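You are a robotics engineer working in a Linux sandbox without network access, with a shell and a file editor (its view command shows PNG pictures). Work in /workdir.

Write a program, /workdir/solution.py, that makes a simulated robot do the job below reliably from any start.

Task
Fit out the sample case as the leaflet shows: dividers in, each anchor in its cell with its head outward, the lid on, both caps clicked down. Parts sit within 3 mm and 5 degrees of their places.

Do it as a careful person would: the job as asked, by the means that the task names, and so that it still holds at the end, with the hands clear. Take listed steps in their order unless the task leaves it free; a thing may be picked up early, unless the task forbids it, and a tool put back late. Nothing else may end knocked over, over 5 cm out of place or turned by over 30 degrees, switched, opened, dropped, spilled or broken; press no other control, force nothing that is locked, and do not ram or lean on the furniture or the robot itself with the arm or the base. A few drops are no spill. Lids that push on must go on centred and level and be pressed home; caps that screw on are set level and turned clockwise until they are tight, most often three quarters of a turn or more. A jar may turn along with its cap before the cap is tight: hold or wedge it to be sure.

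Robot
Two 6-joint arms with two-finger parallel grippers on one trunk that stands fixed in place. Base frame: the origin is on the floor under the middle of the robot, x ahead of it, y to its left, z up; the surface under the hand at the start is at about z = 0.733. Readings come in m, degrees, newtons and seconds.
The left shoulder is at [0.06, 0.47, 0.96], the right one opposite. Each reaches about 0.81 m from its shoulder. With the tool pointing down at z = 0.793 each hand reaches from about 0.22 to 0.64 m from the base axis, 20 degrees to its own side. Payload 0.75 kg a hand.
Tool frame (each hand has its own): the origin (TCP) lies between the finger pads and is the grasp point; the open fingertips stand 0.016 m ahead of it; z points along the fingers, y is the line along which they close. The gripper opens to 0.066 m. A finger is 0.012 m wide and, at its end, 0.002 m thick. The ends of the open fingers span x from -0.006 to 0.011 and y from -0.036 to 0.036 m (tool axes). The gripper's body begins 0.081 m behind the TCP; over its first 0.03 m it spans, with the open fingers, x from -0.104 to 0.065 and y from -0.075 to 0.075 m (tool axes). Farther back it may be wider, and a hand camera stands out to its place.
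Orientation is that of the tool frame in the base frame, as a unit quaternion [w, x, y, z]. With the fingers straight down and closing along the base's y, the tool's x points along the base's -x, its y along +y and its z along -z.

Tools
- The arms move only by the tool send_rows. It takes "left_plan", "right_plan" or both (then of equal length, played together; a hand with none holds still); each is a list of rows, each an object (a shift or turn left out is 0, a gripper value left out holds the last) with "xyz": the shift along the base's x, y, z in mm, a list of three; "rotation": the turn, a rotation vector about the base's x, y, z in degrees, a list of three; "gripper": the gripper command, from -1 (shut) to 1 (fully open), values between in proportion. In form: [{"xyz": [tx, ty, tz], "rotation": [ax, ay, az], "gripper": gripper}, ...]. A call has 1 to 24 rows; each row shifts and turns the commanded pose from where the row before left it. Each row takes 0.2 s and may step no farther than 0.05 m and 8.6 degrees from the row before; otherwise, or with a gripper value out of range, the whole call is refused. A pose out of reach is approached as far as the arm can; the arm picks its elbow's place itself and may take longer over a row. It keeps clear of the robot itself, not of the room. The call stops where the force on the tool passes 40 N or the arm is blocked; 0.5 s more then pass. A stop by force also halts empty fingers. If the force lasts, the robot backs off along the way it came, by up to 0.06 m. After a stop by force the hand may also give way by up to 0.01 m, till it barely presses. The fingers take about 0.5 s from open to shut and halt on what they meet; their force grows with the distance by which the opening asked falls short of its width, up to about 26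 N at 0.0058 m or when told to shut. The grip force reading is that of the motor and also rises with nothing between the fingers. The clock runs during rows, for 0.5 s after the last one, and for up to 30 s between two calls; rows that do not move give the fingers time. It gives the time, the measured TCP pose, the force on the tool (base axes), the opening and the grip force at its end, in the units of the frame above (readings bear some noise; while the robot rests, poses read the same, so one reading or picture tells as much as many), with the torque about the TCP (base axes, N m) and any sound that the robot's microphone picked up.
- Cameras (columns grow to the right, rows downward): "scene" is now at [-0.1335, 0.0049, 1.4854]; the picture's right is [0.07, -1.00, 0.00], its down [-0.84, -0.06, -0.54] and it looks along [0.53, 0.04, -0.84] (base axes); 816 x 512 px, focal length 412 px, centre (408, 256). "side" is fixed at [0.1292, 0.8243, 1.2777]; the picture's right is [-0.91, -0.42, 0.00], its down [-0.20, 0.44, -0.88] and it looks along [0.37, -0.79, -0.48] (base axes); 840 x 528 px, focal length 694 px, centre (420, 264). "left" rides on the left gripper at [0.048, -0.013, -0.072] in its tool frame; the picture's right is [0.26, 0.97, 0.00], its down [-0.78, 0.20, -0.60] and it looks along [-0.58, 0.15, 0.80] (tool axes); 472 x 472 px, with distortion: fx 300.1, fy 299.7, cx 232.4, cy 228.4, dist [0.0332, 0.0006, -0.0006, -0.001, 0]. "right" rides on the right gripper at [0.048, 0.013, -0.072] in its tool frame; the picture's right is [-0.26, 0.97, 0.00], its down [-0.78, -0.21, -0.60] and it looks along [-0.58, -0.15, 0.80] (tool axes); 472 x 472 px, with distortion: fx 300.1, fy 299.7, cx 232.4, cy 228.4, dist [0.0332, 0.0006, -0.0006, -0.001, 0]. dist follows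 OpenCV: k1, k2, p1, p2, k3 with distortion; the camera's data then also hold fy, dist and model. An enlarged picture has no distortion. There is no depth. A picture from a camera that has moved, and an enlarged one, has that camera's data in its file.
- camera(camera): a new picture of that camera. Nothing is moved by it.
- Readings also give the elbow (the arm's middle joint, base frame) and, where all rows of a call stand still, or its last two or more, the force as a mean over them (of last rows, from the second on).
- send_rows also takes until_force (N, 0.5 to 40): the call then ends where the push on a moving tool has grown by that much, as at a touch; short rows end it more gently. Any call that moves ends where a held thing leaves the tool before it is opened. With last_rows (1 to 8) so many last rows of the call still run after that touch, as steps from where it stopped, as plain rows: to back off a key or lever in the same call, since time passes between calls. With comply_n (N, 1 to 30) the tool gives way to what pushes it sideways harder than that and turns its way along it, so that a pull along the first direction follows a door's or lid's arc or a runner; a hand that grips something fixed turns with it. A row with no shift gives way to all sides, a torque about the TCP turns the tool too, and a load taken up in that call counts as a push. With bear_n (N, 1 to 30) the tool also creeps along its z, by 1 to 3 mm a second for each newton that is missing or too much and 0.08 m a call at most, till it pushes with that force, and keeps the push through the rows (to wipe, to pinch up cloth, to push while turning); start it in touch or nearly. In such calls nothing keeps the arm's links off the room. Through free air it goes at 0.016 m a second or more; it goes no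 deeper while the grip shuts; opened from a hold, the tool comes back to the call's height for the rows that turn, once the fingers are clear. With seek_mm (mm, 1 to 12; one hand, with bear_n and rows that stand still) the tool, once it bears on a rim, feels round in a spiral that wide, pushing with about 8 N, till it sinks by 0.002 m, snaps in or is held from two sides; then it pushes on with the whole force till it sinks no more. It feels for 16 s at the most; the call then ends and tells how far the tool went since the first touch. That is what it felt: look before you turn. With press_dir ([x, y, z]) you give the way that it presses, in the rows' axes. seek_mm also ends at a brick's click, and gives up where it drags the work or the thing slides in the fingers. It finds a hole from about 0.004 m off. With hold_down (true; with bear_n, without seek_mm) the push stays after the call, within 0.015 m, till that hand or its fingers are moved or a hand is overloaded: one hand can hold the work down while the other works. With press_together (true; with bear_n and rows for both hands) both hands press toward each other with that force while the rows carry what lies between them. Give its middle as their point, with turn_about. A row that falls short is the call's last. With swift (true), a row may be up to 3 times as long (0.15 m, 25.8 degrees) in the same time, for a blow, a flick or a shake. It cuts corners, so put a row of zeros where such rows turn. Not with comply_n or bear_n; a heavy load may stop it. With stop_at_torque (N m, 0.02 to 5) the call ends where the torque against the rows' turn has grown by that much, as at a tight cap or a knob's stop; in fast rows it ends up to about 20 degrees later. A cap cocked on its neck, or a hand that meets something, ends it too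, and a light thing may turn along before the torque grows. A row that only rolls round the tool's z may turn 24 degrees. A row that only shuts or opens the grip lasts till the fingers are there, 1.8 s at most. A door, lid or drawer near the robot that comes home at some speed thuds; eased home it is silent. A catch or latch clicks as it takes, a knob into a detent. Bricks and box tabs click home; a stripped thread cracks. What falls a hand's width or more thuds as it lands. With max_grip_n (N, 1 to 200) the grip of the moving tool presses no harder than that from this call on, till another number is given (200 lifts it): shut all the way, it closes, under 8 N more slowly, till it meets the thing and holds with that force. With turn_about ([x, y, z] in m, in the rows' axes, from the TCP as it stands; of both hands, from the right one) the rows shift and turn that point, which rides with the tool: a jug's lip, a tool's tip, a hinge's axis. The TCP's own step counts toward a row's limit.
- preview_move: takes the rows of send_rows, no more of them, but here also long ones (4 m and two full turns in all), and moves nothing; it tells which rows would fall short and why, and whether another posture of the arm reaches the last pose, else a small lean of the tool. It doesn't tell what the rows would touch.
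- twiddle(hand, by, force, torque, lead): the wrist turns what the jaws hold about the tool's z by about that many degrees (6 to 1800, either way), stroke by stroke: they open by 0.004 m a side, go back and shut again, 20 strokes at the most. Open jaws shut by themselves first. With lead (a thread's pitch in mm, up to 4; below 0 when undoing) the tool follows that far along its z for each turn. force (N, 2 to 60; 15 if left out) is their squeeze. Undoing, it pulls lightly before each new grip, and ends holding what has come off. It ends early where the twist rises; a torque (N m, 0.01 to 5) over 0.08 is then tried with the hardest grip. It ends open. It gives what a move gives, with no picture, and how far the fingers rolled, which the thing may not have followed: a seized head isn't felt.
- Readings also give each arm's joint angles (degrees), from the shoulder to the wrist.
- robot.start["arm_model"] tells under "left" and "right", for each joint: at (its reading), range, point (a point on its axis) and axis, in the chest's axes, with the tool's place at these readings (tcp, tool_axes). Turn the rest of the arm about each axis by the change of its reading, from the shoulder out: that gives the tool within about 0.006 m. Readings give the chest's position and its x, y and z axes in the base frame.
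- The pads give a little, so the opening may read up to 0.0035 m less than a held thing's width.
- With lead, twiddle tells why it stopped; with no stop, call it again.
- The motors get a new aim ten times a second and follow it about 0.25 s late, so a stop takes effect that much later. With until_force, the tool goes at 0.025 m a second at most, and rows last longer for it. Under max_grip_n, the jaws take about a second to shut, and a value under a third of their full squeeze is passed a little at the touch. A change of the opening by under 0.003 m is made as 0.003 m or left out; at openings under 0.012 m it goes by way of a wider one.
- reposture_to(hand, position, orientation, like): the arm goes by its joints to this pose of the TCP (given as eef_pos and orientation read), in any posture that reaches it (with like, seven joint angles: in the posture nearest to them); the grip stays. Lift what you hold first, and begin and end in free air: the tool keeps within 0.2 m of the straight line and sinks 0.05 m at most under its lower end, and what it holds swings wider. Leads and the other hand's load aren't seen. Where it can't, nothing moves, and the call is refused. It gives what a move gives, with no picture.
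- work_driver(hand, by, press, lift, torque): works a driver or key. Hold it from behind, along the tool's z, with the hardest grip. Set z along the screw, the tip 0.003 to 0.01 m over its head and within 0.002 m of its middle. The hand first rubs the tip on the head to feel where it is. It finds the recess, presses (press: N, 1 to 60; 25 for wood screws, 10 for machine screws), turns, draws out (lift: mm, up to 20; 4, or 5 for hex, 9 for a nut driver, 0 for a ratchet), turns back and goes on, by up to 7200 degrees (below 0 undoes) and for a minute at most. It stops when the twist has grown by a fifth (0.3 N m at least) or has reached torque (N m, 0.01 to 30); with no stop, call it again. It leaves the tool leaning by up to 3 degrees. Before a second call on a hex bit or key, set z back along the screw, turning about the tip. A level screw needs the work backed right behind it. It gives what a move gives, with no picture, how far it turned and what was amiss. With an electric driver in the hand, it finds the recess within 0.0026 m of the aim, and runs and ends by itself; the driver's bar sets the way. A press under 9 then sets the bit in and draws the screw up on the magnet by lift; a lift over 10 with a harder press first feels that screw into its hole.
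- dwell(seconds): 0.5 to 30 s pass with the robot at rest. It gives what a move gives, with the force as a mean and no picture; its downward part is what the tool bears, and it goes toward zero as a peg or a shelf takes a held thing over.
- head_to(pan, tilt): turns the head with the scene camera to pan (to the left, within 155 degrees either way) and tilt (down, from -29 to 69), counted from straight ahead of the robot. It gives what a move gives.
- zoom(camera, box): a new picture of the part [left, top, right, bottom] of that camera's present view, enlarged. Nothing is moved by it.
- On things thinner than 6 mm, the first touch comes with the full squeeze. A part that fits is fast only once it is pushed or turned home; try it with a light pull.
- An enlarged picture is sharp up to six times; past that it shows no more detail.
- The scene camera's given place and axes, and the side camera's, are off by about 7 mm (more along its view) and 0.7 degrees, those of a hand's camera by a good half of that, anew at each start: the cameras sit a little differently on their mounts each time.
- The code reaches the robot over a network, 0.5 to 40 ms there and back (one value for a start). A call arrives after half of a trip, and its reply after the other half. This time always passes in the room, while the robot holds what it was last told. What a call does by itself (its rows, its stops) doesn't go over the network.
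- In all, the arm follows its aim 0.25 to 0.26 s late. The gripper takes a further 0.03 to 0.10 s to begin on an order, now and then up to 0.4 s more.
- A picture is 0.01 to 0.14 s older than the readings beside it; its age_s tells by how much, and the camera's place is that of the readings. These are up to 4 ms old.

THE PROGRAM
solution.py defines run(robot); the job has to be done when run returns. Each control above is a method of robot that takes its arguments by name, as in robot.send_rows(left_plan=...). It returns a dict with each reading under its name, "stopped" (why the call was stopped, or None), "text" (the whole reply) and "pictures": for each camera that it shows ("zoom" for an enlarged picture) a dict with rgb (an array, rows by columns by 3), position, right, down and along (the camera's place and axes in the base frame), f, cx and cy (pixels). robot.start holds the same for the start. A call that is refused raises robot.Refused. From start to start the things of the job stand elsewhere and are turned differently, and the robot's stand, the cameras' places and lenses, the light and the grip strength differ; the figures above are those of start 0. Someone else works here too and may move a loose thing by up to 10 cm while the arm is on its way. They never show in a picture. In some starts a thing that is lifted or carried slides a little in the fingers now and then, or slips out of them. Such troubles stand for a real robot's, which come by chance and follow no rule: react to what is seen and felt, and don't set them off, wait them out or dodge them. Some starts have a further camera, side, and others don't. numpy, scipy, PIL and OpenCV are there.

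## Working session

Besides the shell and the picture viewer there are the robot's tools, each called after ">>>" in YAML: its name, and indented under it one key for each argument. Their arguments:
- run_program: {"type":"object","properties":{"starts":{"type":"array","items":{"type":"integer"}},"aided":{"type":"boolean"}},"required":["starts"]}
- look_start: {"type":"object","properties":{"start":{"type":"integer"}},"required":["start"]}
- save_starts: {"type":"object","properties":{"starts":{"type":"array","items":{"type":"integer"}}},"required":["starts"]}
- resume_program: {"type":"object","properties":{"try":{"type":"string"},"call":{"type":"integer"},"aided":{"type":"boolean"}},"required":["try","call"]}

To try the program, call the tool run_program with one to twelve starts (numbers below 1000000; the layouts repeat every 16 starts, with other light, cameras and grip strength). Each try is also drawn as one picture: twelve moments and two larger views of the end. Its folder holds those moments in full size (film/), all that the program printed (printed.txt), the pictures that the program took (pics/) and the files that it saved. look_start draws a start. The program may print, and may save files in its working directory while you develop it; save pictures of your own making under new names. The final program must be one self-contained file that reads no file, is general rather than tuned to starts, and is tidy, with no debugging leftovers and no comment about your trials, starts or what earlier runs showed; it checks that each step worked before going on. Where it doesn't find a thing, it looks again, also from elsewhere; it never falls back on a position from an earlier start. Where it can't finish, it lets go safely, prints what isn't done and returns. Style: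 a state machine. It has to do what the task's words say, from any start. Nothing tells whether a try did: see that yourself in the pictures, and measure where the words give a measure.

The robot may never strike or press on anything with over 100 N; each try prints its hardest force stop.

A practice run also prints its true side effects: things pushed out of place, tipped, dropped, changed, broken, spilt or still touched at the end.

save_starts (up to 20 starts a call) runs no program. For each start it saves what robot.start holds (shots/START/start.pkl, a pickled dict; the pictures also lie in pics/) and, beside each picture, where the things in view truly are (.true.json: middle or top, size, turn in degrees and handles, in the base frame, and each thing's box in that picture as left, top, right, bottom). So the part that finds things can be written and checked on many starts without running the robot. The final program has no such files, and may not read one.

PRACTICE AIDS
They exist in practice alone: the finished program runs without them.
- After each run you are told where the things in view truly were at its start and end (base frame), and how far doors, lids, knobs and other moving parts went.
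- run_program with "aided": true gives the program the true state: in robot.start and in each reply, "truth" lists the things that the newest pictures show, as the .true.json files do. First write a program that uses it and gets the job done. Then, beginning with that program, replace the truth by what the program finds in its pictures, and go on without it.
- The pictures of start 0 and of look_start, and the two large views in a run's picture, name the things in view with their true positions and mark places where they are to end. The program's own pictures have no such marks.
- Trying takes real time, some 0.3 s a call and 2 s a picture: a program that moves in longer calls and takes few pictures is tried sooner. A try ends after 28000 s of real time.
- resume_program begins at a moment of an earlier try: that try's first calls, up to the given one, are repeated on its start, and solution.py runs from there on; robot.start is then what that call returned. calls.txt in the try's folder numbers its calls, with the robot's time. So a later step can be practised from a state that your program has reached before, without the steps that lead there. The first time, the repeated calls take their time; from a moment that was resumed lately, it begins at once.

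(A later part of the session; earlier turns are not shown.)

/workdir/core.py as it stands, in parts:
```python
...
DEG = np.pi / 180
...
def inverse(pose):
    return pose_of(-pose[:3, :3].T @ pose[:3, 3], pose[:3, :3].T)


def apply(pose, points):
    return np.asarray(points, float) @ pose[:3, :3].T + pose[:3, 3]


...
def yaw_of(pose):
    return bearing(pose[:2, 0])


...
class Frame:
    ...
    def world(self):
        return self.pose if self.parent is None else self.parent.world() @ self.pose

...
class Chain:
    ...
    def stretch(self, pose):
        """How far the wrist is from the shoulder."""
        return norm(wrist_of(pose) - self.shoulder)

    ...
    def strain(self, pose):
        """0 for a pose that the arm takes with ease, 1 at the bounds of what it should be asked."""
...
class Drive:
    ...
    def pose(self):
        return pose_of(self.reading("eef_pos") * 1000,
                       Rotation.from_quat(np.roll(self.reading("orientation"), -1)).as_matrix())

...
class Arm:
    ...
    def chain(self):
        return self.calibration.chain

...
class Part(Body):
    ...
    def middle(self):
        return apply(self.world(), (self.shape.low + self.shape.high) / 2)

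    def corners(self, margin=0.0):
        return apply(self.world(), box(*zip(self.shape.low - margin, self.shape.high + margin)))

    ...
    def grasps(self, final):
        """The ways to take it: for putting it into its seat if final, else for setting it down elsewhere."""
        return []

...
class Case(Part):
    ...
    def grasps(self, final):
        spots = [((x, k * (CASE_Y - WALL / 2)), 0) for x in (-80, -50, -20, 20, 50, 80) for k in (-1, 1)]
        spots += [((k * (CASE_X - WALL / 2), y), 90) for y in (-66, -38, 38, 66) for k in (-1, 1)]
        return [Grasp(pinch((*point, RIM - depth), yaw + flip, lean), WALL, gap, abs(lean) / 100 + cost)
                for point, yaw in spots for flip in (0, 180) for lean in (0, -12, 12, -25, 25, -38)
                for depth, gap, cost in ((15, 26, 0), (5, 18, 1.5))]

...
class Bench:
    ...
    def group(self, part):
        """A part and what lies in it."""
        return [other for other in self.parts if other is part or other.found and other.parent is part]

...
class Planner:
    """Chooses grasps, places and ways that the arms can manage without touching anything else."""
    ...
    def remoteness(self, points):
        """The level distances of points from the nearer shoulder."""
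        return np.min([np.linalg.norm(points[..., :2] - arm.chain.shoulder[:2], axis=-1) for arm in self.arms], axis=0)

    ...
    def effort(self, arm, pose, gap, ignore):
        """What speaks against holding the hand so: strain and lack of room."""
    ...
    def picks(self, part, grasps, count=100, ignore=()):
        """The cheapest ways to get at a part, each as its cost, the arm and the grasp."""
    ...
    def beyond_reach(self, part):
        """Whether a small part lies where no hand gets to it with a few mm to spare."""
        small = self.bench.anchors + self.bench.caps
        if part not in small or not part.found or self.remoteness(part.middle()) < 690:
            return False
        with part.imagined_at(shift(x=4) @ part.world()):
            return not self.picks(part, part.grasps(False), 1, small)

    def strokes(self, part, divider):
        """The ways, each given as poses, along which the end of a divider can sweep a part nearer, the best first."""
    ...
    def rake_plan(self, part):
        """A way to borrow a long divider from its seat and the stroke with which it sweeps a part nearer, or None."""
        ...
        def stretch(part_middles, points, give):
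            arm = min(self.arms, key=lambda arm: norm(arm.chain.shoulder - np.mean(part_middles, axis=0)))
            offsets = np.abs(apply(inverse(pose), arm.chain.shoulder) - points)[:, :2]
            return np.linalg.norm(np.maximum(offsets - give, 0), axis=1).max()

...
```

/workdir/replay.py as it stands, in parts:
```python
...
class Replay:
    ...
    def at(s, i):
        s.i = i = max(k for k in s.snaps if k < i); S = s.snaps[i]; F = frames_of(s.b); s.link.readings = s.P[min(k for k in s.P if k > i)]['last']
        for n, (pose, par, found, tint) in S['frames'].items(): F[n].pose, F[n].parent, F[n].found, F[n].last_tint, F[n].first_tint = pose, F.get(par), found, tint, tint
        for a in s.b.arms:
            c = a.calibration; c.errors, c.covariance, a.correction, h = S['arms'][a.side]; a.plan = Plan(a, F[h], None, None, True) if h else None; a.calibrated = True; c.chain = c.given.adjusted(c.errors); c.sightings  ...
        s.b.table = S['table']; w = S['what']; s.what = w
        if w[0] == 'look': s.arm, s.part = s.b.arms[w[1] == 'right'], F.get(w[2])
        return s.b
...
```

```bash
cd /workdir && cat > tmp/t94.py <<'EOF'
import glob,re,sys,numpy as np
out=[]; big=[]
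for f in sorted(glob.glob('runs/0[5-9]*_start*/printed.txt')):
    cur=None
    for l in open(f):
        m=re.match(r' *(\d+) +(\d+) (SEAT|ASIDE) (.*?) (left|right) (.*)',l)
        if m: cur=m; t0=None; done=False
        m=re.match(r' *(\d+) +(\d+) +gap 0 ',l)
        if m and cur: t0=int(m.group(2))
        m=re.match(r' *(\d+) +(\d+) look .* grip \[(.*)\]',l)
        if m and cur and t0 and not done:
            done=True; g=np.array([float(x) for x in m.group(3).split()])
            if cur.group(4)=='lid': out.append('%s %s t%d %s'%(f[5:8]+f[14:17],re.findall(r'\[([^\]]*)\]',cur.group(6))[cur.group(3)=='ASIDE'].split()[0],int(m.group(2))-t0,g[[0,2,4]]))
            elif abs(g[0])>3.5 or abs(g[2])>3 or abs(g[4])>9: big.append((f[5:17],cur.group(1),cur.group(4),g[[0,2,4]]))
for i in range(0,len(out),4): print(' | '.join(out[i:i+4]))
for b in big: print(b)
EOF
./py tmp/t94.py; cat dev.py; cat tmp/t78.py
```

```text
051153 -0. t9 [0.7 0.1 0.5] | 052153 -0. t7 [ 0.2 -1.1  0. ] | 052153 0. t8 [-1.2 -0.3  0.2] | 053144 18. t18 [-0.1 -0.9  1.1]
053148 36. t17 [ 1.4 -1.4  0.6] | 053162 -18. t9 [ 0.1 -0.9 -0.7] | 053163 24. t20 [-0.1 -0.7  1. ] | 053164 36. t18 [-1.   0.2  0.2]
053165 -18. t9 [ 1.4 -1.2 -0.4] | 053166 18. t7 [ 0.9 -0.6  0.5] | 053168 18. t9 [ 0.  -0.3  0.8] | 053170 18. t8 [ 0.  -0.3  0.7]
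053171 24. t9 [-1.2  0.   0.1] | 057167 18. t8 [-2.3  5.   0.2] | 057169 24. t18 [-1.6  5.1 -0.5] | 057171 24. t8 [-0.7  0.1 -0.1]
057172 -12. t9 [ 1.3 -0.9 -0.7] | 057173 -24. t9 [ 0.6  0.2 -0.8] | 057173 -0. t7 [ 0.3 -0.7  0.2] | 057173 0. t7 [-0.8 -1.3  0.4]
057174 18. t7 [-0.1  0.1  0.7] | 057175 30. t17 [0.1 0.1 0.3] | 057175 0. t8 [-1.1 -1.2  0.1] | 057175 0. t8 [-0.5 -0.6 -0.2]
057175 0. t8 [-0.7 -1.3  0.3] | 057175 0. t7 [-0.1  0.4 -0.1] | 057176 24. t18 [1.1 1.8 1.2] | 057177 24. t8 [-0.2 -0.9  0.4]
057178 -18. t9 [ 0.6 -1.  -0.3] | 057179 24. t20 [0.  0.  0.7] | 057180 36. t18 [-2.1  3.6  0.9] | 058181 -18. t8 [ 1.2 -0.8 -0.4]
058182 18. t8 [-0.1 -0.8  0.1] | 058183 18. t8 [-0.3 -0.5  0.2] | 058184 18. t8 [ 0.9 -0.8  0.6] | 058185 30. t17 [ 1.  -0.5  0.4]
058186 18. t8 [ 0.5 -1.2  0.6] | 058187 24. t9 [ 0.6 -0.9  0.6] | 058188 -24. t8 [ 1.3 -1.1 -0.1] | 058189 -24. t8 [ 1.6 -0.3 -0.3]
058190 18. t8 [-1.1 -0.2  0.4] | 058192 18. t18 [-0.4 -1.3  0.6] | 059193 24. t7 [-0.6  0.5  1.3] | 059194 -18. t9 [ 0.1 -0.8 -0.4]
059196 36. t18 [ 0.  -0.4  0.8] | 059199 18. t8 [-1.1 -0.2  0. ] | 059201 24. t17 [0.  1.9 0.3] | 059202 18. t7 [-0.8 -0.1  0.1]
059204 -18. t9 [ 2.1 -0.6 -0.4] | 059205 -24. t8 [ 2.4 -0.8 -0.3] | 059206 18. t8 [-0.8 -0.5  0.7] | 059207 30. t17 [ 0.7 -0.1  0.3]
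059208 24. t18 [-0.1  0.9  0. ] | 065197 -18. t8 [-0.  -1.2 -0.8] | 065198 12. t8 [ 0.4 -0.   0.2] | 065200 24. t8 [-1.4 -0.6  0.4]
065203 24. t8 [-0.6  0.5  0.7] | 065210 -18. t9 [ 1.4  0.2 -0.5] | 065212 36. t18 [-0.3  0.8  0.3] | 065217 30. t17 [ 0.5 -0.5 -0. ]
065218 24. t8 [0.4 0.2 0.1] | 065222 12. t7 [ 0.2 -0.3  0.3] | 065224 -18. t10 [ 1.4 -0.9 -0.7] | 065501 24. t20 [-0.7  0.4  0.8]
065517 -24. t9 [ 0.4 -2.  -0.2] | 066300 -12. t9 [ 0.7 -1.7 -0. ] | 066301 -24. t9 [ 0.8 -0.6  0. ] | 066302 18. t7 [ 0.4 -0.4  0.3]
066303 30. t17 [-2.1 -0.   1.1] | 066304 12. t17 [0.2 1.5 0.1] | 066305 24. t8 [0.3 0.4 0.5] | 066308 36. t18 [-0.1  1.1  0.1]
066309 -18. t8 [ 0.4 -0.9 -0.4] | 066310 18. t8 [-0.4 -1.1  0.5] | 066311 18. t8 [-0.7  0.3  0.5]
('057_start167', '900', 'silver countersunk anchor', array([ 9.1, -2.9,  4.4]))
('057_start177', '907', 'silver stud anchor', array([-0. ,  3.1, -1.4]))
('058_start183', '283', 'long divider 1', array([1.6, 3.8, 0.4]))
('058_start186', '209', 'cross divider', array([ 0.1,  3.4, -0.2]))
('058_start186', '301', 'long divider 2', array([-0.8,  4.7, -5. ]))
('058_start192', '280', 'cross divider', array([-0. ,  4.6, -0.1]))
('059_start193', '302', 'long divider 1', array([1.5, 6.5, 7. ]))
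('059_start204', '353', 'long divider 2', array([-0.6,  4.3, -3.7]))
('065_start198', '575', 'gold stud anchor', array([-0.5,  3.3, -1. ]))
('065_start212', '323', 'long divider 2', array([-0. ,  4. , -3.6]))
('066_start304', '269', 'cross divider', array([-0.7,  3.4, -0.4]))
('066_start304', '411', 'long divider 3', array([ 0.2,  4.9, -5.2]))
('066_start305', '294', 'long divider 1', array([ -2.5,  13.9, -19.4]))
('066_start307', '223', 'cross divider', array([ 0.5,  3.4, -0.4]))
('066_start308', '826', 'silver stud anchor', array([-1.4,  3.1,  0.2]))
('066_start310', '377', 'long divider 2', array([-0.3,  4.9, -6.3]))

# ------------------------------------------------------------------------------- development only
import pickle as _pk, time as _time, traceback as _tb, sys as _sys
np.set_printoptions(precision=2, suppress=True, linewidth=220)
U = spread(1, 1, 1, 1, 1, 1)
class Log:
    def __init__(s, robot):
        s.r = robot; s.log = [('start', {}, s.strip(robot.start))]; s.start = robot.start; s.Refused = robot.Refused; s.last = robot.start; s.tag = ''; s.truth = {}; s.note(robot.start)
    def note(s, r):
        T = r.get('truth') or []
        for t in T:
            if 'white' not in t['name']: s.truth[t['name']] = t
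        s.whites = [t for t in T if 'white' in t['name']] or getattr(s, 'whites', [])
    def strip(s, r):
        o = {k: v for k, v in r.items() if k != 'pictures'}
        o['pictures'] = {c: {**{k: v for k, v in p.items() if k != 'rgb'}, 'shape': p['rgb'].shape} for c, p in r.get('pictures', {}).items()}
        return o
    def __getattr__(s, n):
        def f(**k):
            t = _time.time()
            r = getattr(s.r, n)(**k)
            o = s.strip(r); o['wall'] = _time.time() - t; o['tag'] = s.tag
            s.log.append((n, k, o))
            if 'left_eef_pos' in r: s.last = r
            if r.get('pictures'): s.note(r)
            for l in r['text'].split('\n'):
                if 'sound' in l.lower() or 'heard' in l.lower(): say('   SOUND', l)
            if r.get('stopped'): say('   STOPPED', r['stopped'])
            return r
        return f
    def save(s): _pk.dump(s.log, open('log.pkl', 'wb'))
def say(*a): print('%4d %4.0f' % (len(RB.log) - 1, RB.last['time']), *a)
def overlay(fit, name):
    ims = []
    for view in dict.fromkeys(o.view for o in fit.outlines):
        im = np.uint8(np.clip(view.rgb[..., ::-1] * 1.25, 0, 255)).copy()
        for o in fit.outlines:
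            if o.view is view:
                for p, m in zip(view.project(apply(o.body.world(), o.points)), o.misfit):
                    cv2.circle(im, (int(p[0] * 8), int(p[1] * 8)), 6, (0, 255, 0) if abs(m) < 1.5 else (255, 0, 255), -1, cv2.LINE_AA, 3)
        ims.append(cv2.copyMakeBorder(im, 0, 512 - len(im), 0, 0, cv2.BORDER_CONSTANT))
    if ims: cv2.imwrite('o%04d%s.jpg' % (len(RB.log) - 1, name), np.hstack(ims), [cv2.IMWRITE_JPEG_QUALITY, 80])
def tpose(t): return shift(*np.array(t['centre']) * 1000) @ turn(z=t['yaw'] * DEG)
def hook(cls, name, after=None, before=None):
    real = getattr(cls, name)
    def f(self, *a, **k):
        if before: before(self, *a, **k)
        r = real(self, *a, **k)
        if after: after(self, r, *a, **k)
        return r
    setattr(cls, name, f)
def compare(bench):
    if not RB.truth: return
    P = [(a, RB.truth[a.name]) for a in bench.anchors if a.found and a.name in RB.truth]
    A = np.array([a.world()[:2, 3] for a, t in P]) @ [1, 1j]; B = np.array([t['centre'][:2] for a, t in P]) @ [1000, 1000j]
    r = np.sum((A - A.mean()) * np.conj(B - B.mean())); r /= abs(r)
    say('vs truth: mm', np.abs(A - A.mean() - (B - B.mean()) * r).round(1), 'deg', np.array([wrap(yaw_of(a.world()) - np.angle(r) - t['yaw'] * DEG) / DEG for a, t in P]).round(0))
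_real_run = globals().get('run')
def run(robot):
    global RB
    RB = Log(robot); t = _time.time(); c = _time.process_time()
    try: (globals().get('main') or _real_run)(RB)
    except Exception: print('CRASH'); _tb.print_exc(file=_sys.stdout)
    say('END wall %.0f cpu %.0f' % (_time.time() - t, _time.process_time() - c))
    RB.save(); print('\n' * 3 + ' ' * 2500)
def frames_of(b):
    F = {p.name: p for p in b.parts}; F['scene'] = b.camera; F['platform'] = b.platform
    for a in b.arms: F.update({a.side + k: getattr(a, k) for k in ('hand', 'forearm', 'camera', 'grip')}); F.update({a.side + 'f%d' % i: f for i, f in enumerate(a.fingers)})
    return F
def snap(b, *what):
    F = frames_of(b); N = {id(f): n for n, f in F.items()}
    RB.log[-1][2].setdefault('snap', []).append(dict(what=what, frames={n: (f.pose, N.get(id(f.parent)), getattr(f, 'found', None), getattr(f, "last_tint", None)) for n, f in F.items()},
        arms={a.side: (a.calibration.errors, a.calibration.covariance, a.correction, N.get(id(a.held))) for a in b.arms}, table=b.table))
hook(Bench, 'look', before=lambda s, arm, part=None, *a, **k: snap(s, 'look', arm.side, part and part.name, a, k))
"""t78 RUN part call..: replay an inspect; crops of one part's fit"""
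import sys; sys.path.insert(0,'/workdir')
from replay import *
np.set_printoptions(precision=1,suppress=True,linewidth=200)
ims=[]; real=Bench.refit_in_case
def ric(s,part,views):
    fit=real(s,part,views)
    if part.name==sys.argv[2]:
        row=[]; print(part.off_centre(),[('%.2f'%fit.share(None,v.camera),len(fit.misfits(None,v.camera))) for v in views])
        for view in views:
            im=cv2.resize(np.uint8(np.clip(view.rgb[...,::-1]*1.25,0,255)),None,fx=2.5,fy=2.5,interpolation=cv2.INTER_CUBIC)
            for o in fit.outlines:
                if o.view is view:
                    for p,m in zip(view.project(apply(o.body.world(),o.points)),o.misfit): cv2.circle(im,tuple(np.int32(p*2.5+1)),1,(0,255,0) if abs(m)<1.5 else (255,0,255),-1)
            row.append(cv2.getRectSubPix(im,(540,400),tuple(map(float,view.project(part.middle())*2.5))))
        ims.append(np.hstack(row+[row[0]*0]*(3-len(row))))
    return fit
Bench.refit_in_case=ric
R=Replay('runs/'+sys.argv[1])
for i in sys.argv[3:]:
    b=R.at(int(i)); b.levelled=True; b.inspect(closely=True)
cv2.imwrite('tmp/m.png',np.vstack(ims))
```

```bash
cd /workdir && cat replay.py; cat > tmp/t95.py <<'EOF'
from replay import *
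import time
np.set_printoptions(precision=1,suppress=True,linewidth=200)
R=Replay('runs/066_start306'); b=R.at(747); P=Planner(b)
a=[a for a in b.anchors if a.name=='gold countersunk anchor'][0]
print(a.middle(),yaw_of(a.world())/DEG,P.remoteness(a.middle()),P.beyond_reach(a),b.leaflet.world()[:3,3],yaw_of(b.leaflet.world())/DEG,b.leaflet.shape.low,b.leaflet.shape.high)
print(apply(inverse(b.leaflet.world()),a.corners()))
t=time.time(); S=P.strokes(a,b.dividers[1]); print(len(S),time.time()-t)
print(P.rake_plan(a))
EOF
./py tmp/t95.py; grep -n -A8 "def leaflet_shape" src/20_models.py
```

```text
"""Replay(run).at(i): bench as it was before the look whose last picture is log entry i"""
from core import *; import core, data, pickle, copy
exec(open('/workdir/dev.py').read().split('def tpose')[0]); exec('def frames_of' + open('/workdir/dev.py').read().split('def frames_of')[1].split('def snap')[0])
class Replay:
    class Refused(Exception): pass
    def __init__(s, run):
        s.log, P = data.load(run); s.P = {o['i']: o for o in P}; s.start = dict(s.log[0][2]); s.start['pictures'] = {c: dict(p, rgb=np.zeros(p['shape'])) for c, p in s.start['pictures'].items()}
        s.snaps = {i: o['snap'][-1] for i, (n, k, o) in enumerate(s.log) if 'snap' in o}; s.i = 0
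        s.link = Link(s); s.b = b = Bench(s.link, [Arm(s.link, k) for k in ('left', 'right')])
    def head_to(s, **k): return s.start
    def zoom(s, camera, box):
        s.i = min(i for i in s.P if i > s.i and s.P[i]['cam'] == camera); return dict(pictures={'zoom': data.pic(s.P[s.i])})
    def at(s, i):
        s.i = i = max(k for k in s.snaps if k < i); S = s.snaps[i]; F = frames_of(s.b); s.link.readings = s.P[min(k for k in s.P if k > i)]['last']
        for n, (pose, par, found, tint) in S['frames'].items(): F[n].pose, F[n].parent, F[n].found, F[n].last_tint, F[n].first_tint = pose, F.get(par), found, tint, tint
        for a in s.b.arms:
            c = a.calibration; c.errors, c.covariance, a.correction, h = S['arms'][a.side]; a.plan = Plan(a, F[h], None, None, True) if h else None; a.calibrated = True; c.chain = c.given.adjusted(c.errors); c.sightings = []
        s.b.table = S['table']; w = S['what']; s.what = w
        if w[0] == 'look': s.arm, s.part = s.b.arms[w[1] == 'right'], F.get(w[2])
        return s.b
    def look(s, i): s.at(i); return s.b.look(s.arm, s.part, *s.what[3], **s.what[4])
[761.2 139.1   9.6] 65.20923086509568 775.8451750975134 True [ 784.7 -134.    -0. ] -4.604674084427904 [   0.  -212.    -2.1] [164.5 212.  257.8]
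[[-50.7 220.8  -5.1]
 [-51.2 219.6  19.1]
 [-73.4 229.1  -5.1]
 [-73.8 228.   19.1]
 [-17.  312.7   0. ]
 [-17.4 311.5  24.2]
 [-39.6 321.    0. ]
 [-40.1 319.8  24.2]]
42 0.05561661720275879
None
213:def leaflet_shape():
214-    """The board leans toward +x. Only its lower part is seen against the table."""
215-    return Shape([(colour, apply(turn(y=32 * DEG), box((0, 4), (-212, 212), heights)))
216-                  for colour, heights in ((PAPER, (0, 110)), (UNKNOWN, (110, 304)))])
217-
218-
```

```bash
cd /workdir && cat >> tmp/t95.py <<'EOF'
d=b.dividers[1]; arm=b.arms[0]
res=[]
for way in S:
    for g in d.grasps(True):
        if g.cost>1.0: continue
        st=[arm.chain.strain(p@g.pose) for p in way[::2]]
        res.append((max(st),round(yaw_of(way[0])/DEG),way[0][:2,3],way[-1][:2,3]-way[0][:2,3],g.pose[:3,3],np.array(st),[round(arm.chain.stretch(p@g.pose)) for p in way[::2]],way,g))
for r in sorted(res,key=first)[:14]: print(r[1:-2],np.array([P.effort(arm,p@r[-1].pose,3,[a]) for p in r[-2][::2]]))
print([(dv.name,len(P.picks(dv,dv.grasps(True)))) for dv in b.dividers[1:]])
EOF
./py tmp/t95.py | tail -15
```

```text
(130, array([751.9, 243.5]), array([-76.6, -64.3]), array([41.8,  0. , 32. ]), array([1.7, 0.9, 0.5]), [611, 581, 555]) [inf 0.8 0.2]
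(-50, array([751.9, 243.5]), array([-76.6, -64.3]), array([-41.8,  -0. ,  32. ]), array([1.7, 0.9, 0.5]), [611, 581, 555]) [inf 0.8 0.2]
(130, array([751.9, 243.5]), array([-46. , -38.6]), array([41.8,  0. , 32. ]), array([1.7, 1. , 0.8]), [611, 593, 576]) [inf 1.1 0.6]
(-50, array([751.9, 243.5]), array([-46. , -38.6]), array([-41.8,  -0. ,  32. ]), array([1.7, 1. , 0.8]), [611, 593, 576]) [inf 1.1 0.6]
(130, array([751.9, 243.5]), array([-76.6, -64.3]), array([21.8,  0. , 32. ]), array([2.2, 1.2, 0.7]), [627, 598, 572]) [inf inf 0.6]
(-50, array([751.9, 243.5]), array([-76.6, -64.3]), array([-21.8,  -0. ,  32. ]), array([2.2, 1.2, 0.7]), [627, 598, 572]) [inf inf 0.6]
(130, array([751.9, 243.5]), array([-46. , -38.6]), array([21.8,  0. , 32. ]), array([2.2, 1.6, 1. ]), [627, 609, 593]) [inf inf 1.1]
(-50, array([751.9, 243.5]), array([-46. , -38.6]), array([-21.8,  -0. ,  32. ]), array([2.2, 1.6, 1. ]), [627, 609, 593]) [inf inf 1.1]
(130, array([751.9, 243.5]), array([-76.6, -64.3]), array([49.5, -0. , 28.4]), array([2.3, 1.4, 0.8]), [630, 601, 575]) [inf inf 0.6]
(-50, array([751.9, 243.5]), array([-76.6, -64.3]), array([-49.5,   0. ,  28.4]), array([2.3, 1.4, 0.8]), [630, 601, 575]) [inf inf 0.6]
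(130, array([751.9, 243.5]), array([-46. , -38.6]), array([49.5, -0. , 28.4]), array([2.3, 1.7, 1.1]), [630, 612, 596]) [inf inf 1.7]
(-50, array([751.9, 243.5]), array([-46. , -38.6]), array([-49.5,   0. ,  28.4]), array([2.3, 1.7, 1.1]), [630, 612, 596]) [inf inf 1.7]
(130, array([751.9, 243.5]), array([-76.6, -64.3]), array([39.4,  0. , 32.1]), array([2.6, 1.7, 0.9]), [638, 610, 584]) [inf inf 0.8]
(-50, array([751.9, 243.5]), array([-76.6, -64.3]), array([-39.4,  -0. ,  32.1]), array([2.6, 1.7, 0.9]), [638, 610, 584]) [inf inf 0.8]
[('long divider 1', 100), ('long divider 2', 100), ('long divider 3', 100), ('long divider 4', 100)]
```

```bash
cd /workdir && sed -n 1,145p src/10_head.py | grep -E "^def |^class |^from |^import |    def " ; sed -n '/^class Frame/,/^def /p' src/10_head.py src/20_models.py | head -70; sed -n '/^class Shape/,/^class /p' src/20_models.py | grep -A3 "def " | head -50; sed -n '/^class Fit/,$p' src/30_vision.py; grep -n "pane" src/*.py
```

```text
import collections
import contextlib
import copy
import itertools
import cv2
import numpy as np
from scipy.linalg import block_diag
from scipy.optimize import linear_sum_assignment
from scipy.spatial import ConvexHull
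from scipy.spatial.transform import Rotation
def pose_of(position=(0, 0, 0), axes=None):
def shift(x=0.0, y=0.0, z=0.0):
def rotation(vector):
def turn(x=0.0, y=0.0, z=0.0):
def rotvec(axes):
def inverse(pose):
def apply(pose, points):
def difference(goal, pose):
def moved(pose, step):
def raised(pose, height):
def bearing(vector):
def yaw_of(pose):
def roll_of(pose):
def flat(pose):
def wrap(angle):
def norm(vector):
def unit(vector):
def first(entry):
def spread(x=0.0, y=0.0, z=0.0, rx=0.0, ry=0.0, rz=0.0):
class Frame:
    def __init__(self, pose=None, parent=None):
    def world(self):
    def place(self, world, parent=None):
    def imagined_at(self, world):
    def level_axes(self):
    def nudge(self, step):
    def lineage(self):
class Frame:
    """A pose that is counted from a parent frame, or from the table if it has none."""

    def __init__(self, pose=None, parent=None):
        self.pose = np.eye(4) if pose is None else pose
        self.parent = parent

    def world(self):
        return self.pose if self.parent is None else self.parent.world() @ self.pose

    def place(self, world, parent=None):
        self.parent = parent
        self.pose = world if parent is None else inverse(parent.world()) @ world

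    @contextlib.contextmanager
    def imagined_at(self, world):
        pose, parent = self.pose, self.parent
        self.place(world)
        yield
        self.pose, self.parent = pose, parent

    def level_axes(self):
        """Takes a small shift and turn in the frame's own axes to a step, as nudge takes it."""
        world = self.world()
        axes = (turn(z=-yaw_of(world)) @ world)[:3, :3]
        return block_diag(axes, np.linalg.inv(np.column_stack([[1, 0, 0], axes[1], axes[2]])))

    def nudge(self, step):
        """Shifts the frame ahead, to its left and straight up, and changes its roll, pitch and yaw."""
        world = self.world()
        level = turn(z=yaw_of(world))[:3, :3]
        self.place(moved(world, np.r_[level @ step[:3], level @ [0, *step[4:]]]) @ turn(x=step[3]), self.parent)

    def lineage(self):
        return [self] + ([] if self.parent is None else self.parent.lineage())


# --------------------------------------------------------------------------------------------- models

TABLE, WOOD, FELT, RED, WHITE, BLACK, GOLD, SILVER, BRASS, RACK, PAPER, UNKNOWN = range(12)

CASE_X, CASE_Y, WALL = 117.5, 96.5, 8.0
FLOOR, RIM = 6.0, 36.0
PIN_X, PIN_TOP = 125.7, 49.7
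CROSS_HALF, LONG_HALF, DIVIDER_HEIGHT = 91.0, 112.0, 29.0
GROOVES = (-54.0, -18.0, 18.0, 54.0)
RACK_PITCH, RACK_FLOOR = 26.0, 9.0
LID_X, LID_Y, LID_FRAME, LID_HEIGHT, LID_PANE = 135.5, 96.5, 8.0, 4.2, 3.5
HANDLE_X, HANDLE_Y, HANDLE_TOP = 5.9, 30.0, 22.7
CAP_RADIUS, CAP_HEIGHT = 10.0, 17.7
SLEEVE_RADIUS, WASHER_RADIUS = 7.0, 12.0
FINGERTIP, FULL_GAP = 16.0, 66.0
USUAL_TABLE_HEIGHT = 733.0

# The leaflet's plan, seen from the labelled side: x to the right, y to the back.
CELL_X = {GOLD: -55.5, SILVER: 55.5}
CELL_Y = {"eye": 72.0, "hook": 36.0, "dome": 0.0, "stud": -36.0, "countersunk": -72.0}
METAL_NAME = {GOLD: "gold", SILVER: "silver"}
WASHER_AT = {"eye": 10.4, "hook": 10.4, "dome": 27.0, "stud": 31.0, "countersunk": 47.0}


class Shape:
    """A union of convex pieces, each given as (colour, corner points)."""

    def __init__(self, pieces):
        points, planes, edges, first_plane, middles = [], [], [], [], []
        for number, (_, corners) in enumerate(pieces):
            hull = ConvexHull(corners)
            _, first, face = np.unique(hull.equations.round(4) + 0.0, axis=0, return_index=True,
                                       return_inverse=True)
    def __init__(self, pieces):
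        points, planes, edges, first_plane, middles = [], [], [], [], []
        for number, (_, corners) in enumerate(pieces):
            hull = ConvexHull(corners)
--
    def hit(self, origin, rays):
        """How far along each ray the shape is met (inf if it isn't), and the colour there."""
        depth, colour = np.full(len(rays), np.inf), np.zeros(len(rays), int)
        rays = np.where(np.abs(rays) < 1e-9, 1e-9, rays)
--
    def distance(self, points, limit):
        """About how near the nearest of the points comes to the shape, if that is under the limit."""
        points = points[np.all((points > self.low - limit) & (points < self.high + limit), axis=1)]
        heights = points @ self.planes[:, :3].T + self.planes[:, 3]
--
    def wireframe(self, spacing):
        """Points along the edges."""
        return np.vstack([np.linspace(a, b, int(norm(b - a) / spacing) + 2) for a, b in self.points[self.edges[:, :2]]])

class Fit:
    """Moves the free frames until the targets' outlines lie on the edges that the views show.

    free gives for each such frame how far it may be off, as standard deviations in its level axes.
    bodies are all that may be in the pictures. reach is how far off an edge is sought, in mm at the target.
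    """

    def __init__(self, views, targets, bodies, free, reach):
        self.frames = list(free)
        self.before = [frame.pose for frame in self.frames]
        self.stiffness = block_diag(*[frame.level_axes().T @ np.diag(1 / np.maximum(free[frame], 1e-5) ** 2)
                                      @ frame.level_axes() for frame in self.frames])
        self.information = self.stiffness
        reaches = [reach]
        while reaches[-1] > 1.6:
            reaches.append(reaches[-1] / 3)
        for stage, distance in enumerate(reaches):
            outlines = (Outline(view, body, bodies, np.clip(distance * view.scale_at(body), 4, 70))
                        for view in views for body in targets)
            self.outlines = [outline for outline in outlines if outline.count >= 4]
            if stage == 0 and reach > 2:
                self.step(0.3, [outline.common_shift() for outline in self.outlines])
            for width in (0.4, 0.25, 0.15, 0.1):
                self.step(width)

    def step(self, width, expected=None):
        local = [difference(inverse(before) @ frame.pose, np.eye(4)) for frame, before in zip(self.frames, self.before)]
        matrix, vector = self.stiffness.copy(), -self.stiffness @ np.concatenate(local)
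        for i, outline in enumerate(self.outlines):
            misfits, weights, rows = outline.equations(self.frames, max(1.2, width * outline.reach),
                                                       0.0 if expected is None else expected[i])
            matrix += rows.T @ (rows * weights[:, None])
            vector += rows.T @ (weights * misfits)
        self.information = matrix
        for frame, change in zip(self.frames, np.linalg.solve(matrix, vector).reshape(-1, 6)):
            frame.pose = frame.pose @ moved(np.eye(4), change)

    def misfits(self, body=None, camera=None):
        return np.concatenate([np.zeros(0)] + [o.misfit for o in self.outlines
                                               if body in (None, o.body) and camera in (None, o.view.camera)])

    def matches(self, body=None, camera=None):
        """How many points of the outline lie on an edge."""
        return int(np.sum(np.abs(self.misfits(body, camera)) < 1.5))

    def share(self, body=None, camera=None):
        """The share of the outline that lies on an edge."""
        return self.matches(body, camera) / max(len(self.misfits(body, camera)), 10)

    def covariance(self, frame):
        at = 6 * self.frames.index(frame)
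        return np.linalg.inv(self.information)[at:at + 6, at:at + 6]

    def undo(self):
        for frame, pose in zip(self.frames, self.before):
            frame.pose = pose


src/20_models.py:77:    """A thing with a shape, and perhaps with a pane, the shape of a part that can be seen through."""
src/20_models.py:79:    pane = None
src/30_vision.py:26:# The lid's pane lays a grey veil over what is behind it.
src/30_vision.py:138:        """The depth and the colour that the models predict at the pixels, and whether that lies behind a pane."""
src/30_vision.py:140:        depth, colour, pane_depth = np.full(len(rays), np.inf), np.full(len(rays), TABLE), np.inf
src/30_vision.py:146:            if body.pane:
src/30_vision.py:147:                pane_depth = body.pane.hit(local[:3, 3], rays @ local[:3, :3].T)[0]
src/30_vision.py:148:        return depth, colour, pane_depth < depth
src/70_parts.py:253:    pane = Shape([(UNKNOWN, box((0.5 - LID_X, LID_X - 0.5), (0.5 - LID_Y, LID_Y - 0.5), (0.5, LID_PANE - 0.1)))])
```

```bash
cd /workdir && wc -l src/*.py && cat src/88_work.py
```

```text
   145 src/10_head.py
   218 src/20_models.py
   313 src/30_vision.py
   113 src/40_overview.py
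   131 src/50_chain.py
   284 src/60_arm.py
   284 src/70_parts.py
   323 src/80_bench.py
   298 src/85_plans.py
   260 src/88_work.py
   266 src/90_job.py
  2635 total
# ------------------------------------------------------------------------------------------- handling

FINGERTIPS = np.array([[5.4, -10, FINGERTIP], [5.4, 10, FINGERTIP]])
ROLLING_RATIO = 1.7  # the way of a fingertip on an anchor's sleeve for each mm that the anchor rolls


class Worker:
    """Carries out plans, and looks before and after each step."""

    def __init__(self, bench, planner):
        self.bench, self.planner, self.arms = bench, planner, bench.arms

    def park(self, arm):
        if norm(difference(arm.park_pose(), arm.hand.pose)[:3]) > 70:
            arm.go(*self.planner.route(arm, arm.park_pose()), gap=None if arm.held else FULL_GAP, pace=32)

    def travel(self, arm, goal, gap=None, land=True):
        """Takes a hand through free air to a pose, or only to above it, with the other arm out of the way."""
        for other in self.arms:
            if other is not arm:
                self.park(other)
        goal = arm.within_reach(goal)
        up, *across = self.planner.route(arm, goal)
        arm.go(up)
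        arm.go(*across, *[goal] * land, gap=gap)

    def inspect(self):
        arm, pose = self.planner.viewpoint()
        self.travel(arm, pose, FULL_GAP)
        self.bench.inspect(closely=True)

    def line_up(self, arm, part, goal, points, tolerance):
        """Looks and moves by turns until points of the hand's frame are where goal() wants them."""
        for attempt in range(7):
            self.bench.look(arm, part)
            if arm.is_at(goal(), points(), np.array(tolerance) * (1 + attempt / 8)):
                return
            if arm.chain.strain(goal()) > 1.5:
                raise Setback(f"the {arm.side} arm can't take the pose for the {part.name}")
            arm.settle(goal(), points(), np.array(tolerance) * 0.8)
        raise Setback(f"the {arm.side} hand does not come to rest at the {part.name}")

    def close_in(self, plan, height, tolerance):
        """Lines an empty hand up at a height over its grasp."""
        self.line_up(plan.arm, plan.part, lambda: raised(plan.part.hand_at(plan.grasp), height),
                     lambda: FINGERTIPS, tolerance)

    def approach(self, plan):
        self.travel(plan.arm, raised(plan.part.hand_at(plan.grasp), 32), plan.grasp.gap)
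        self.close_in(plan, 24, (2.5, 12))

    def grip(self, plan):
        arm, part = plan.arm, plan.part
        with self.planner.trying(plan):
            self.approach(plan)
            arm.settle(part.hand_at(plan.grasp), FINGERTIPS, (1.0, 0.8))
            self.close_in(plan, 0, (1.3, 1.0))
            if plan.final and not part.suits(arm.hand.pose):
                raise Setback(f"the {part.name} has rolled on")
            arm.set_gap(0)
            if not arm.feels(plan.grasp.width):
                raise Setback(f"the {arm.side} hand has not got hold of the {part.name}")

    def carry(self, plan, height):
        """Takes a part, unless the hand has it already, and brings it to a height over its target."""
        if not plan.arm.held:
            self.grip(plan)
            plan.arm.hold(plan)
            plan.arm.rise(25)
        plan.arm.plan = plan
        self.travel(plan.arm, self.aim(plan, height), land=False)
        if not plan.arm.feels(plan.grasp.width):
            raise Setback(f"the {plan.part.name} has slipped out of the {plan.arm.side} hand")
        self.bench.look(plan.arm, plan.part)
        plan.arm.go(plan.arm.within_reach(self.aim(plan, height)), pace=16)

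    def aim(self, plan, height):
        """The pose of the hand in which the part that it holds is at a height over its target."""
        target = self.bench.case.world() @ plan.target if plan.final else plan.target
        return raised(plan.part.hand_for(target, plan.arm.hand.pose, plan.final), height)

    def hover(self, plan, height, tolerance):
        arm, part = plan.arm, plan.part
        self.line_up(arm, part, lambda: self.aim(plan, height),
                     lambda: apply(inverse(arm.hand.pose) @ part.world(), part.ends()), tolerance)

    def miss(self, plan):
        """How far the ends of a held part are from their places in its seat."""
        ends = plan.part.ends()
        return apply(plan.part.world(), ends) - apply(self.bench.case.world() @ plan.target, ends)

    def sink(self, plan, *heights):
        """Lowers the held part gently, and tells how far its higher end is then over its seat.

        A lid or cap that catches holds the hand back. A divider may swing in the fingers instead, which takes a look.
        """
        plan.arm.go(*[self.aim(plan, height) for height in heights], pace=2.5, free=False)
        if isinstance(plan.part, Divider) or self.miss(plan)[:, 2].mean() > heights[-1] + 1.2:
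            self.bench.look(plan.arm, plan.part)
        return self.miss(plan)[:, 2].max()

    def thread(self, plan):
        """Lowers the held part into its grooves or onto its pins. Where it catches, it is lifted and tried again."""
        arm, entry, drop = plan.arm, plan.part.entry, plan.part.drop
        for _ in range(8):
            self.hover(plan, entry + 4, (1.3, 2.5))
            height = self.sink(plan, entry + 2, entry - 5 - drop / 5)
            if entry - 4 <= height < entry - 0.9:
                height = self.sink(plan, entry + drop / 2 - 10)
            if height < entry - 4:
                if height > drop + 1.5 and self.sink(plan, drop - 1) > drop + 1.5:
                    arm.press(5, arm.hand.pose)
                    self.bench.look(arm, plan.part)
                if self.miss(plan)[:, 2].max() < 6.5:
                    return
            arm.go(raised(arm.hand.pose, 7), pace=4, free=False)
        raise Setback(f"the {plan.part.name} does not go in")

    def let_go(self, plan, gap):
        """Opens the hand, takes the part to lie at its target, and rises."""
        arm, part = plan.arm, plan.part
        arm.set_gap(gap)
        arm.plan, part.pose, part.parent = None, plan.target, self.bench.case if plan.final else None
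        arm.rise(30)

    def set_aside(self, plan):
        self.carry(plan, 16)
        self.hover(plan, 12, (6, 10))
        plan.arm.go(self.aim(plan, -1), pace=5, free=False)
        self.let_go(plan, plan.grasp.gap)
        self.bench.look(plan.arm, plan.part)

    def seat(self, plan):
        arm, part = plan.arm, plan.part
        self.carry(plan, part.entry + 12)
        if isinstance(part, Anchor):
            self.hover(plan, part.entry + 6, (2, 12))
            if not part.suits(arm.hand.pose, LEEWAY):
                raise Setback(f"the {part.name} lies askew in the {arm.side} hand")
            self.hover(plan, part.drop * (1 + abs(plan.grasp.pose[2, 0])), (0.9, 1.2))
        else:
            self.thread(plan)
        self.let_go(plan, arm.gap + part.slack)
        self.bench.look(arm, part)

    def rake(self, plan, way):
        """Takes a divider out of its seat and sweeps it along a way just over the table. The hand keeps it."""
        arm, steps = plan.arm, [plan._replace(target=pose, final=False) for pose in way]
        self.carry(plan, plan.part.entry + 12)
        self.travel(arm, self.aim(steps[0], 28))
        self.hover(steps[0], 24, (4, 4))
        for step in steps:
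            arm.go(self.aim(step, 0), pace=4)
            self.bench.look(arm, plan.part)
        arm.go(self.aim(steps[-2], 0), pace=4)
        arm.rise(40)

    @contextlib.contextmanager
    def touching(self, plan, offset):
        """Poises the fingertips over an anchor, shifted by offset(), and afterwards lifts them so that it stays."""
        arm, anchor = plan.arm, plan.part

        def poised():
            joints = arm.chain.solve(shift(*offset()) @ anchor.hand_at(plan.grasp))
            return arm.chain.forward(arm.dipped(joints, -6))[0]

        self.approach(plan)
        self.line_up(arm, anchor, poised, lambda: FINGERTIPS, (1.2, 1.2))
        yield
        arm.ease_off()
        arm.rise(20)
        self.bench.look(arm, anchor)

    def roll_to_centre(self, plan):
        """Rolls an anchor to the middle of its cell with the fingertips."""
        def way():
            return -self.bench.case.world()[:3, 1] * plan.part.off_centre()[1]

        with self.touching(plan, lambda: -way() * (ROLLING_RATIO - 1) / 2):
            for depth in (9.5, 2.5, 2.5):
                plan.arm.stroke(depth, way() * ROLLING_RATIO + unit(way()))
                self.bench.look(plan.arm, plan.part)
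                if norm(way()) < 1.6:
                    break

    def push_outward(self, plan):
        """Pushes an anchor along its cell by the washer, bit by bit, and harder while it does not yield."""
        arm, anchor = plan.arm, plan.part
        outward, length = unit(anchor.world()[:3, 0] * [1, 1, 0]), 3.5
        with self.touching(plan, lambda: -outward * 4):
            for count in range(9):
                before = anchor.off_centre()[0]
                arm.stroke(1 if count else 8, outward * length)
                self.bench.look(arm, anchor)
                if anchor.off_centre()[0] > -1:
                    break
                if count > 1 and anchor.off_centre()[0] < before + 0.3:
                    length += 0.7
            arm.stroke(1, -outward * (length - 0.5))

    def click_down(self, plan):
        """Presses on a cap with the shut fingertips, harder each time, until it clicks or an anchor is jolted."""
        arm, cap, clicks = plan.arm, plan.part, plan.arm.link.clicks
        self.approach(plan)
        self.close_in(plan, 6, (1.2, 2))
        places = [anchor.off_centre() for anchor in self.bench.anchors]
        for force in (22, 29):
            arm.press(force, raised(cap.hand_at(plan.grasp), 1.3))
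            if arm.link.clicks > clicks:
                break
            self.bench.inspect()
            if any(norm(anchor.off_centre() - place) > 2.5 for anchor, place in zip(self.bench.anchors, places)):
                break
        arm.rise(30)
        self.bench.look(arm, cap)

    def slide_case(self, plan):
        arm, case = plan.arm, plan.part
        self.grip(plan)
        hold, lag = inverse(case.world()) @ arm.hand.pose, np.zeros(6)
        for pose in plan.target[1:] + plan.target[-1:]:
            aim, before = moved(pose, lag), arm.hand.pose
            arm.go(aim @ hold, pace=6, free=False)
            case.pose = flat(arm.hand.pose @ inverse(before) @ case.pose)
            self.bench.follow(case, self.bench.close_up(case.corners(35)))
            lag = difference(aim, case.pose)
            if np.abs(lag / spread(25, 25, 1, 1, 1, 8)).max() > 1:
                break
        arm.go(arm.hand.pose, free=False)
        arm.set_gap(plan.grasp.gap)
        arm.rise(45)
        self.bench.look(arm, case)

    def withdraw(self, arm):
        """Frees a hand after a setback and lifts it. It keeps what it holds, unless that is in its seat already."""
        plan = arm.plan
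        if plan and not arm.feels(plan.grasp.width):
            plan.part.place(plan.part.world())
            plan.part.found, arm.plan = False, None
        elif plan and plan.final and np.all(np.abs(self.miss(plan)) < [4, 4, 6]):
            self.let_go(plan, arm.gap + plan.part.slack)
        if not arm.held and arm.pinches():
            arm.set_gap(arm.gap + 5)
        if arm.hand.pose[2, 3] < 90:
            arm.rise(35)
            arm.drive.gain = FIRST_GAIN

    def put_down(self, arm):
        """Lays what a hand still holds on a free spot of the table, or else on what is right under it."""
        part = arm.held
        plan = next(self.planner.plans(part, self.planner.free_places(part, []), False), None)
        if plan:
            with contextlib.suppress(Setback):
                self.travel(arm, self.aim(plan, 16))
        with contextlib.suppress(Setback):
            for height in np.linspace(part.corners()[:, 2].min(), 0, 8):
                arm.settle(raised(arm.hand.pose, height - part.corners()[:, 2].min()), FINGERTIPS, (4, 2))
        self.let_go(arm.plan._replace(target=part.world(), final=False), arm.gap + 10)
```

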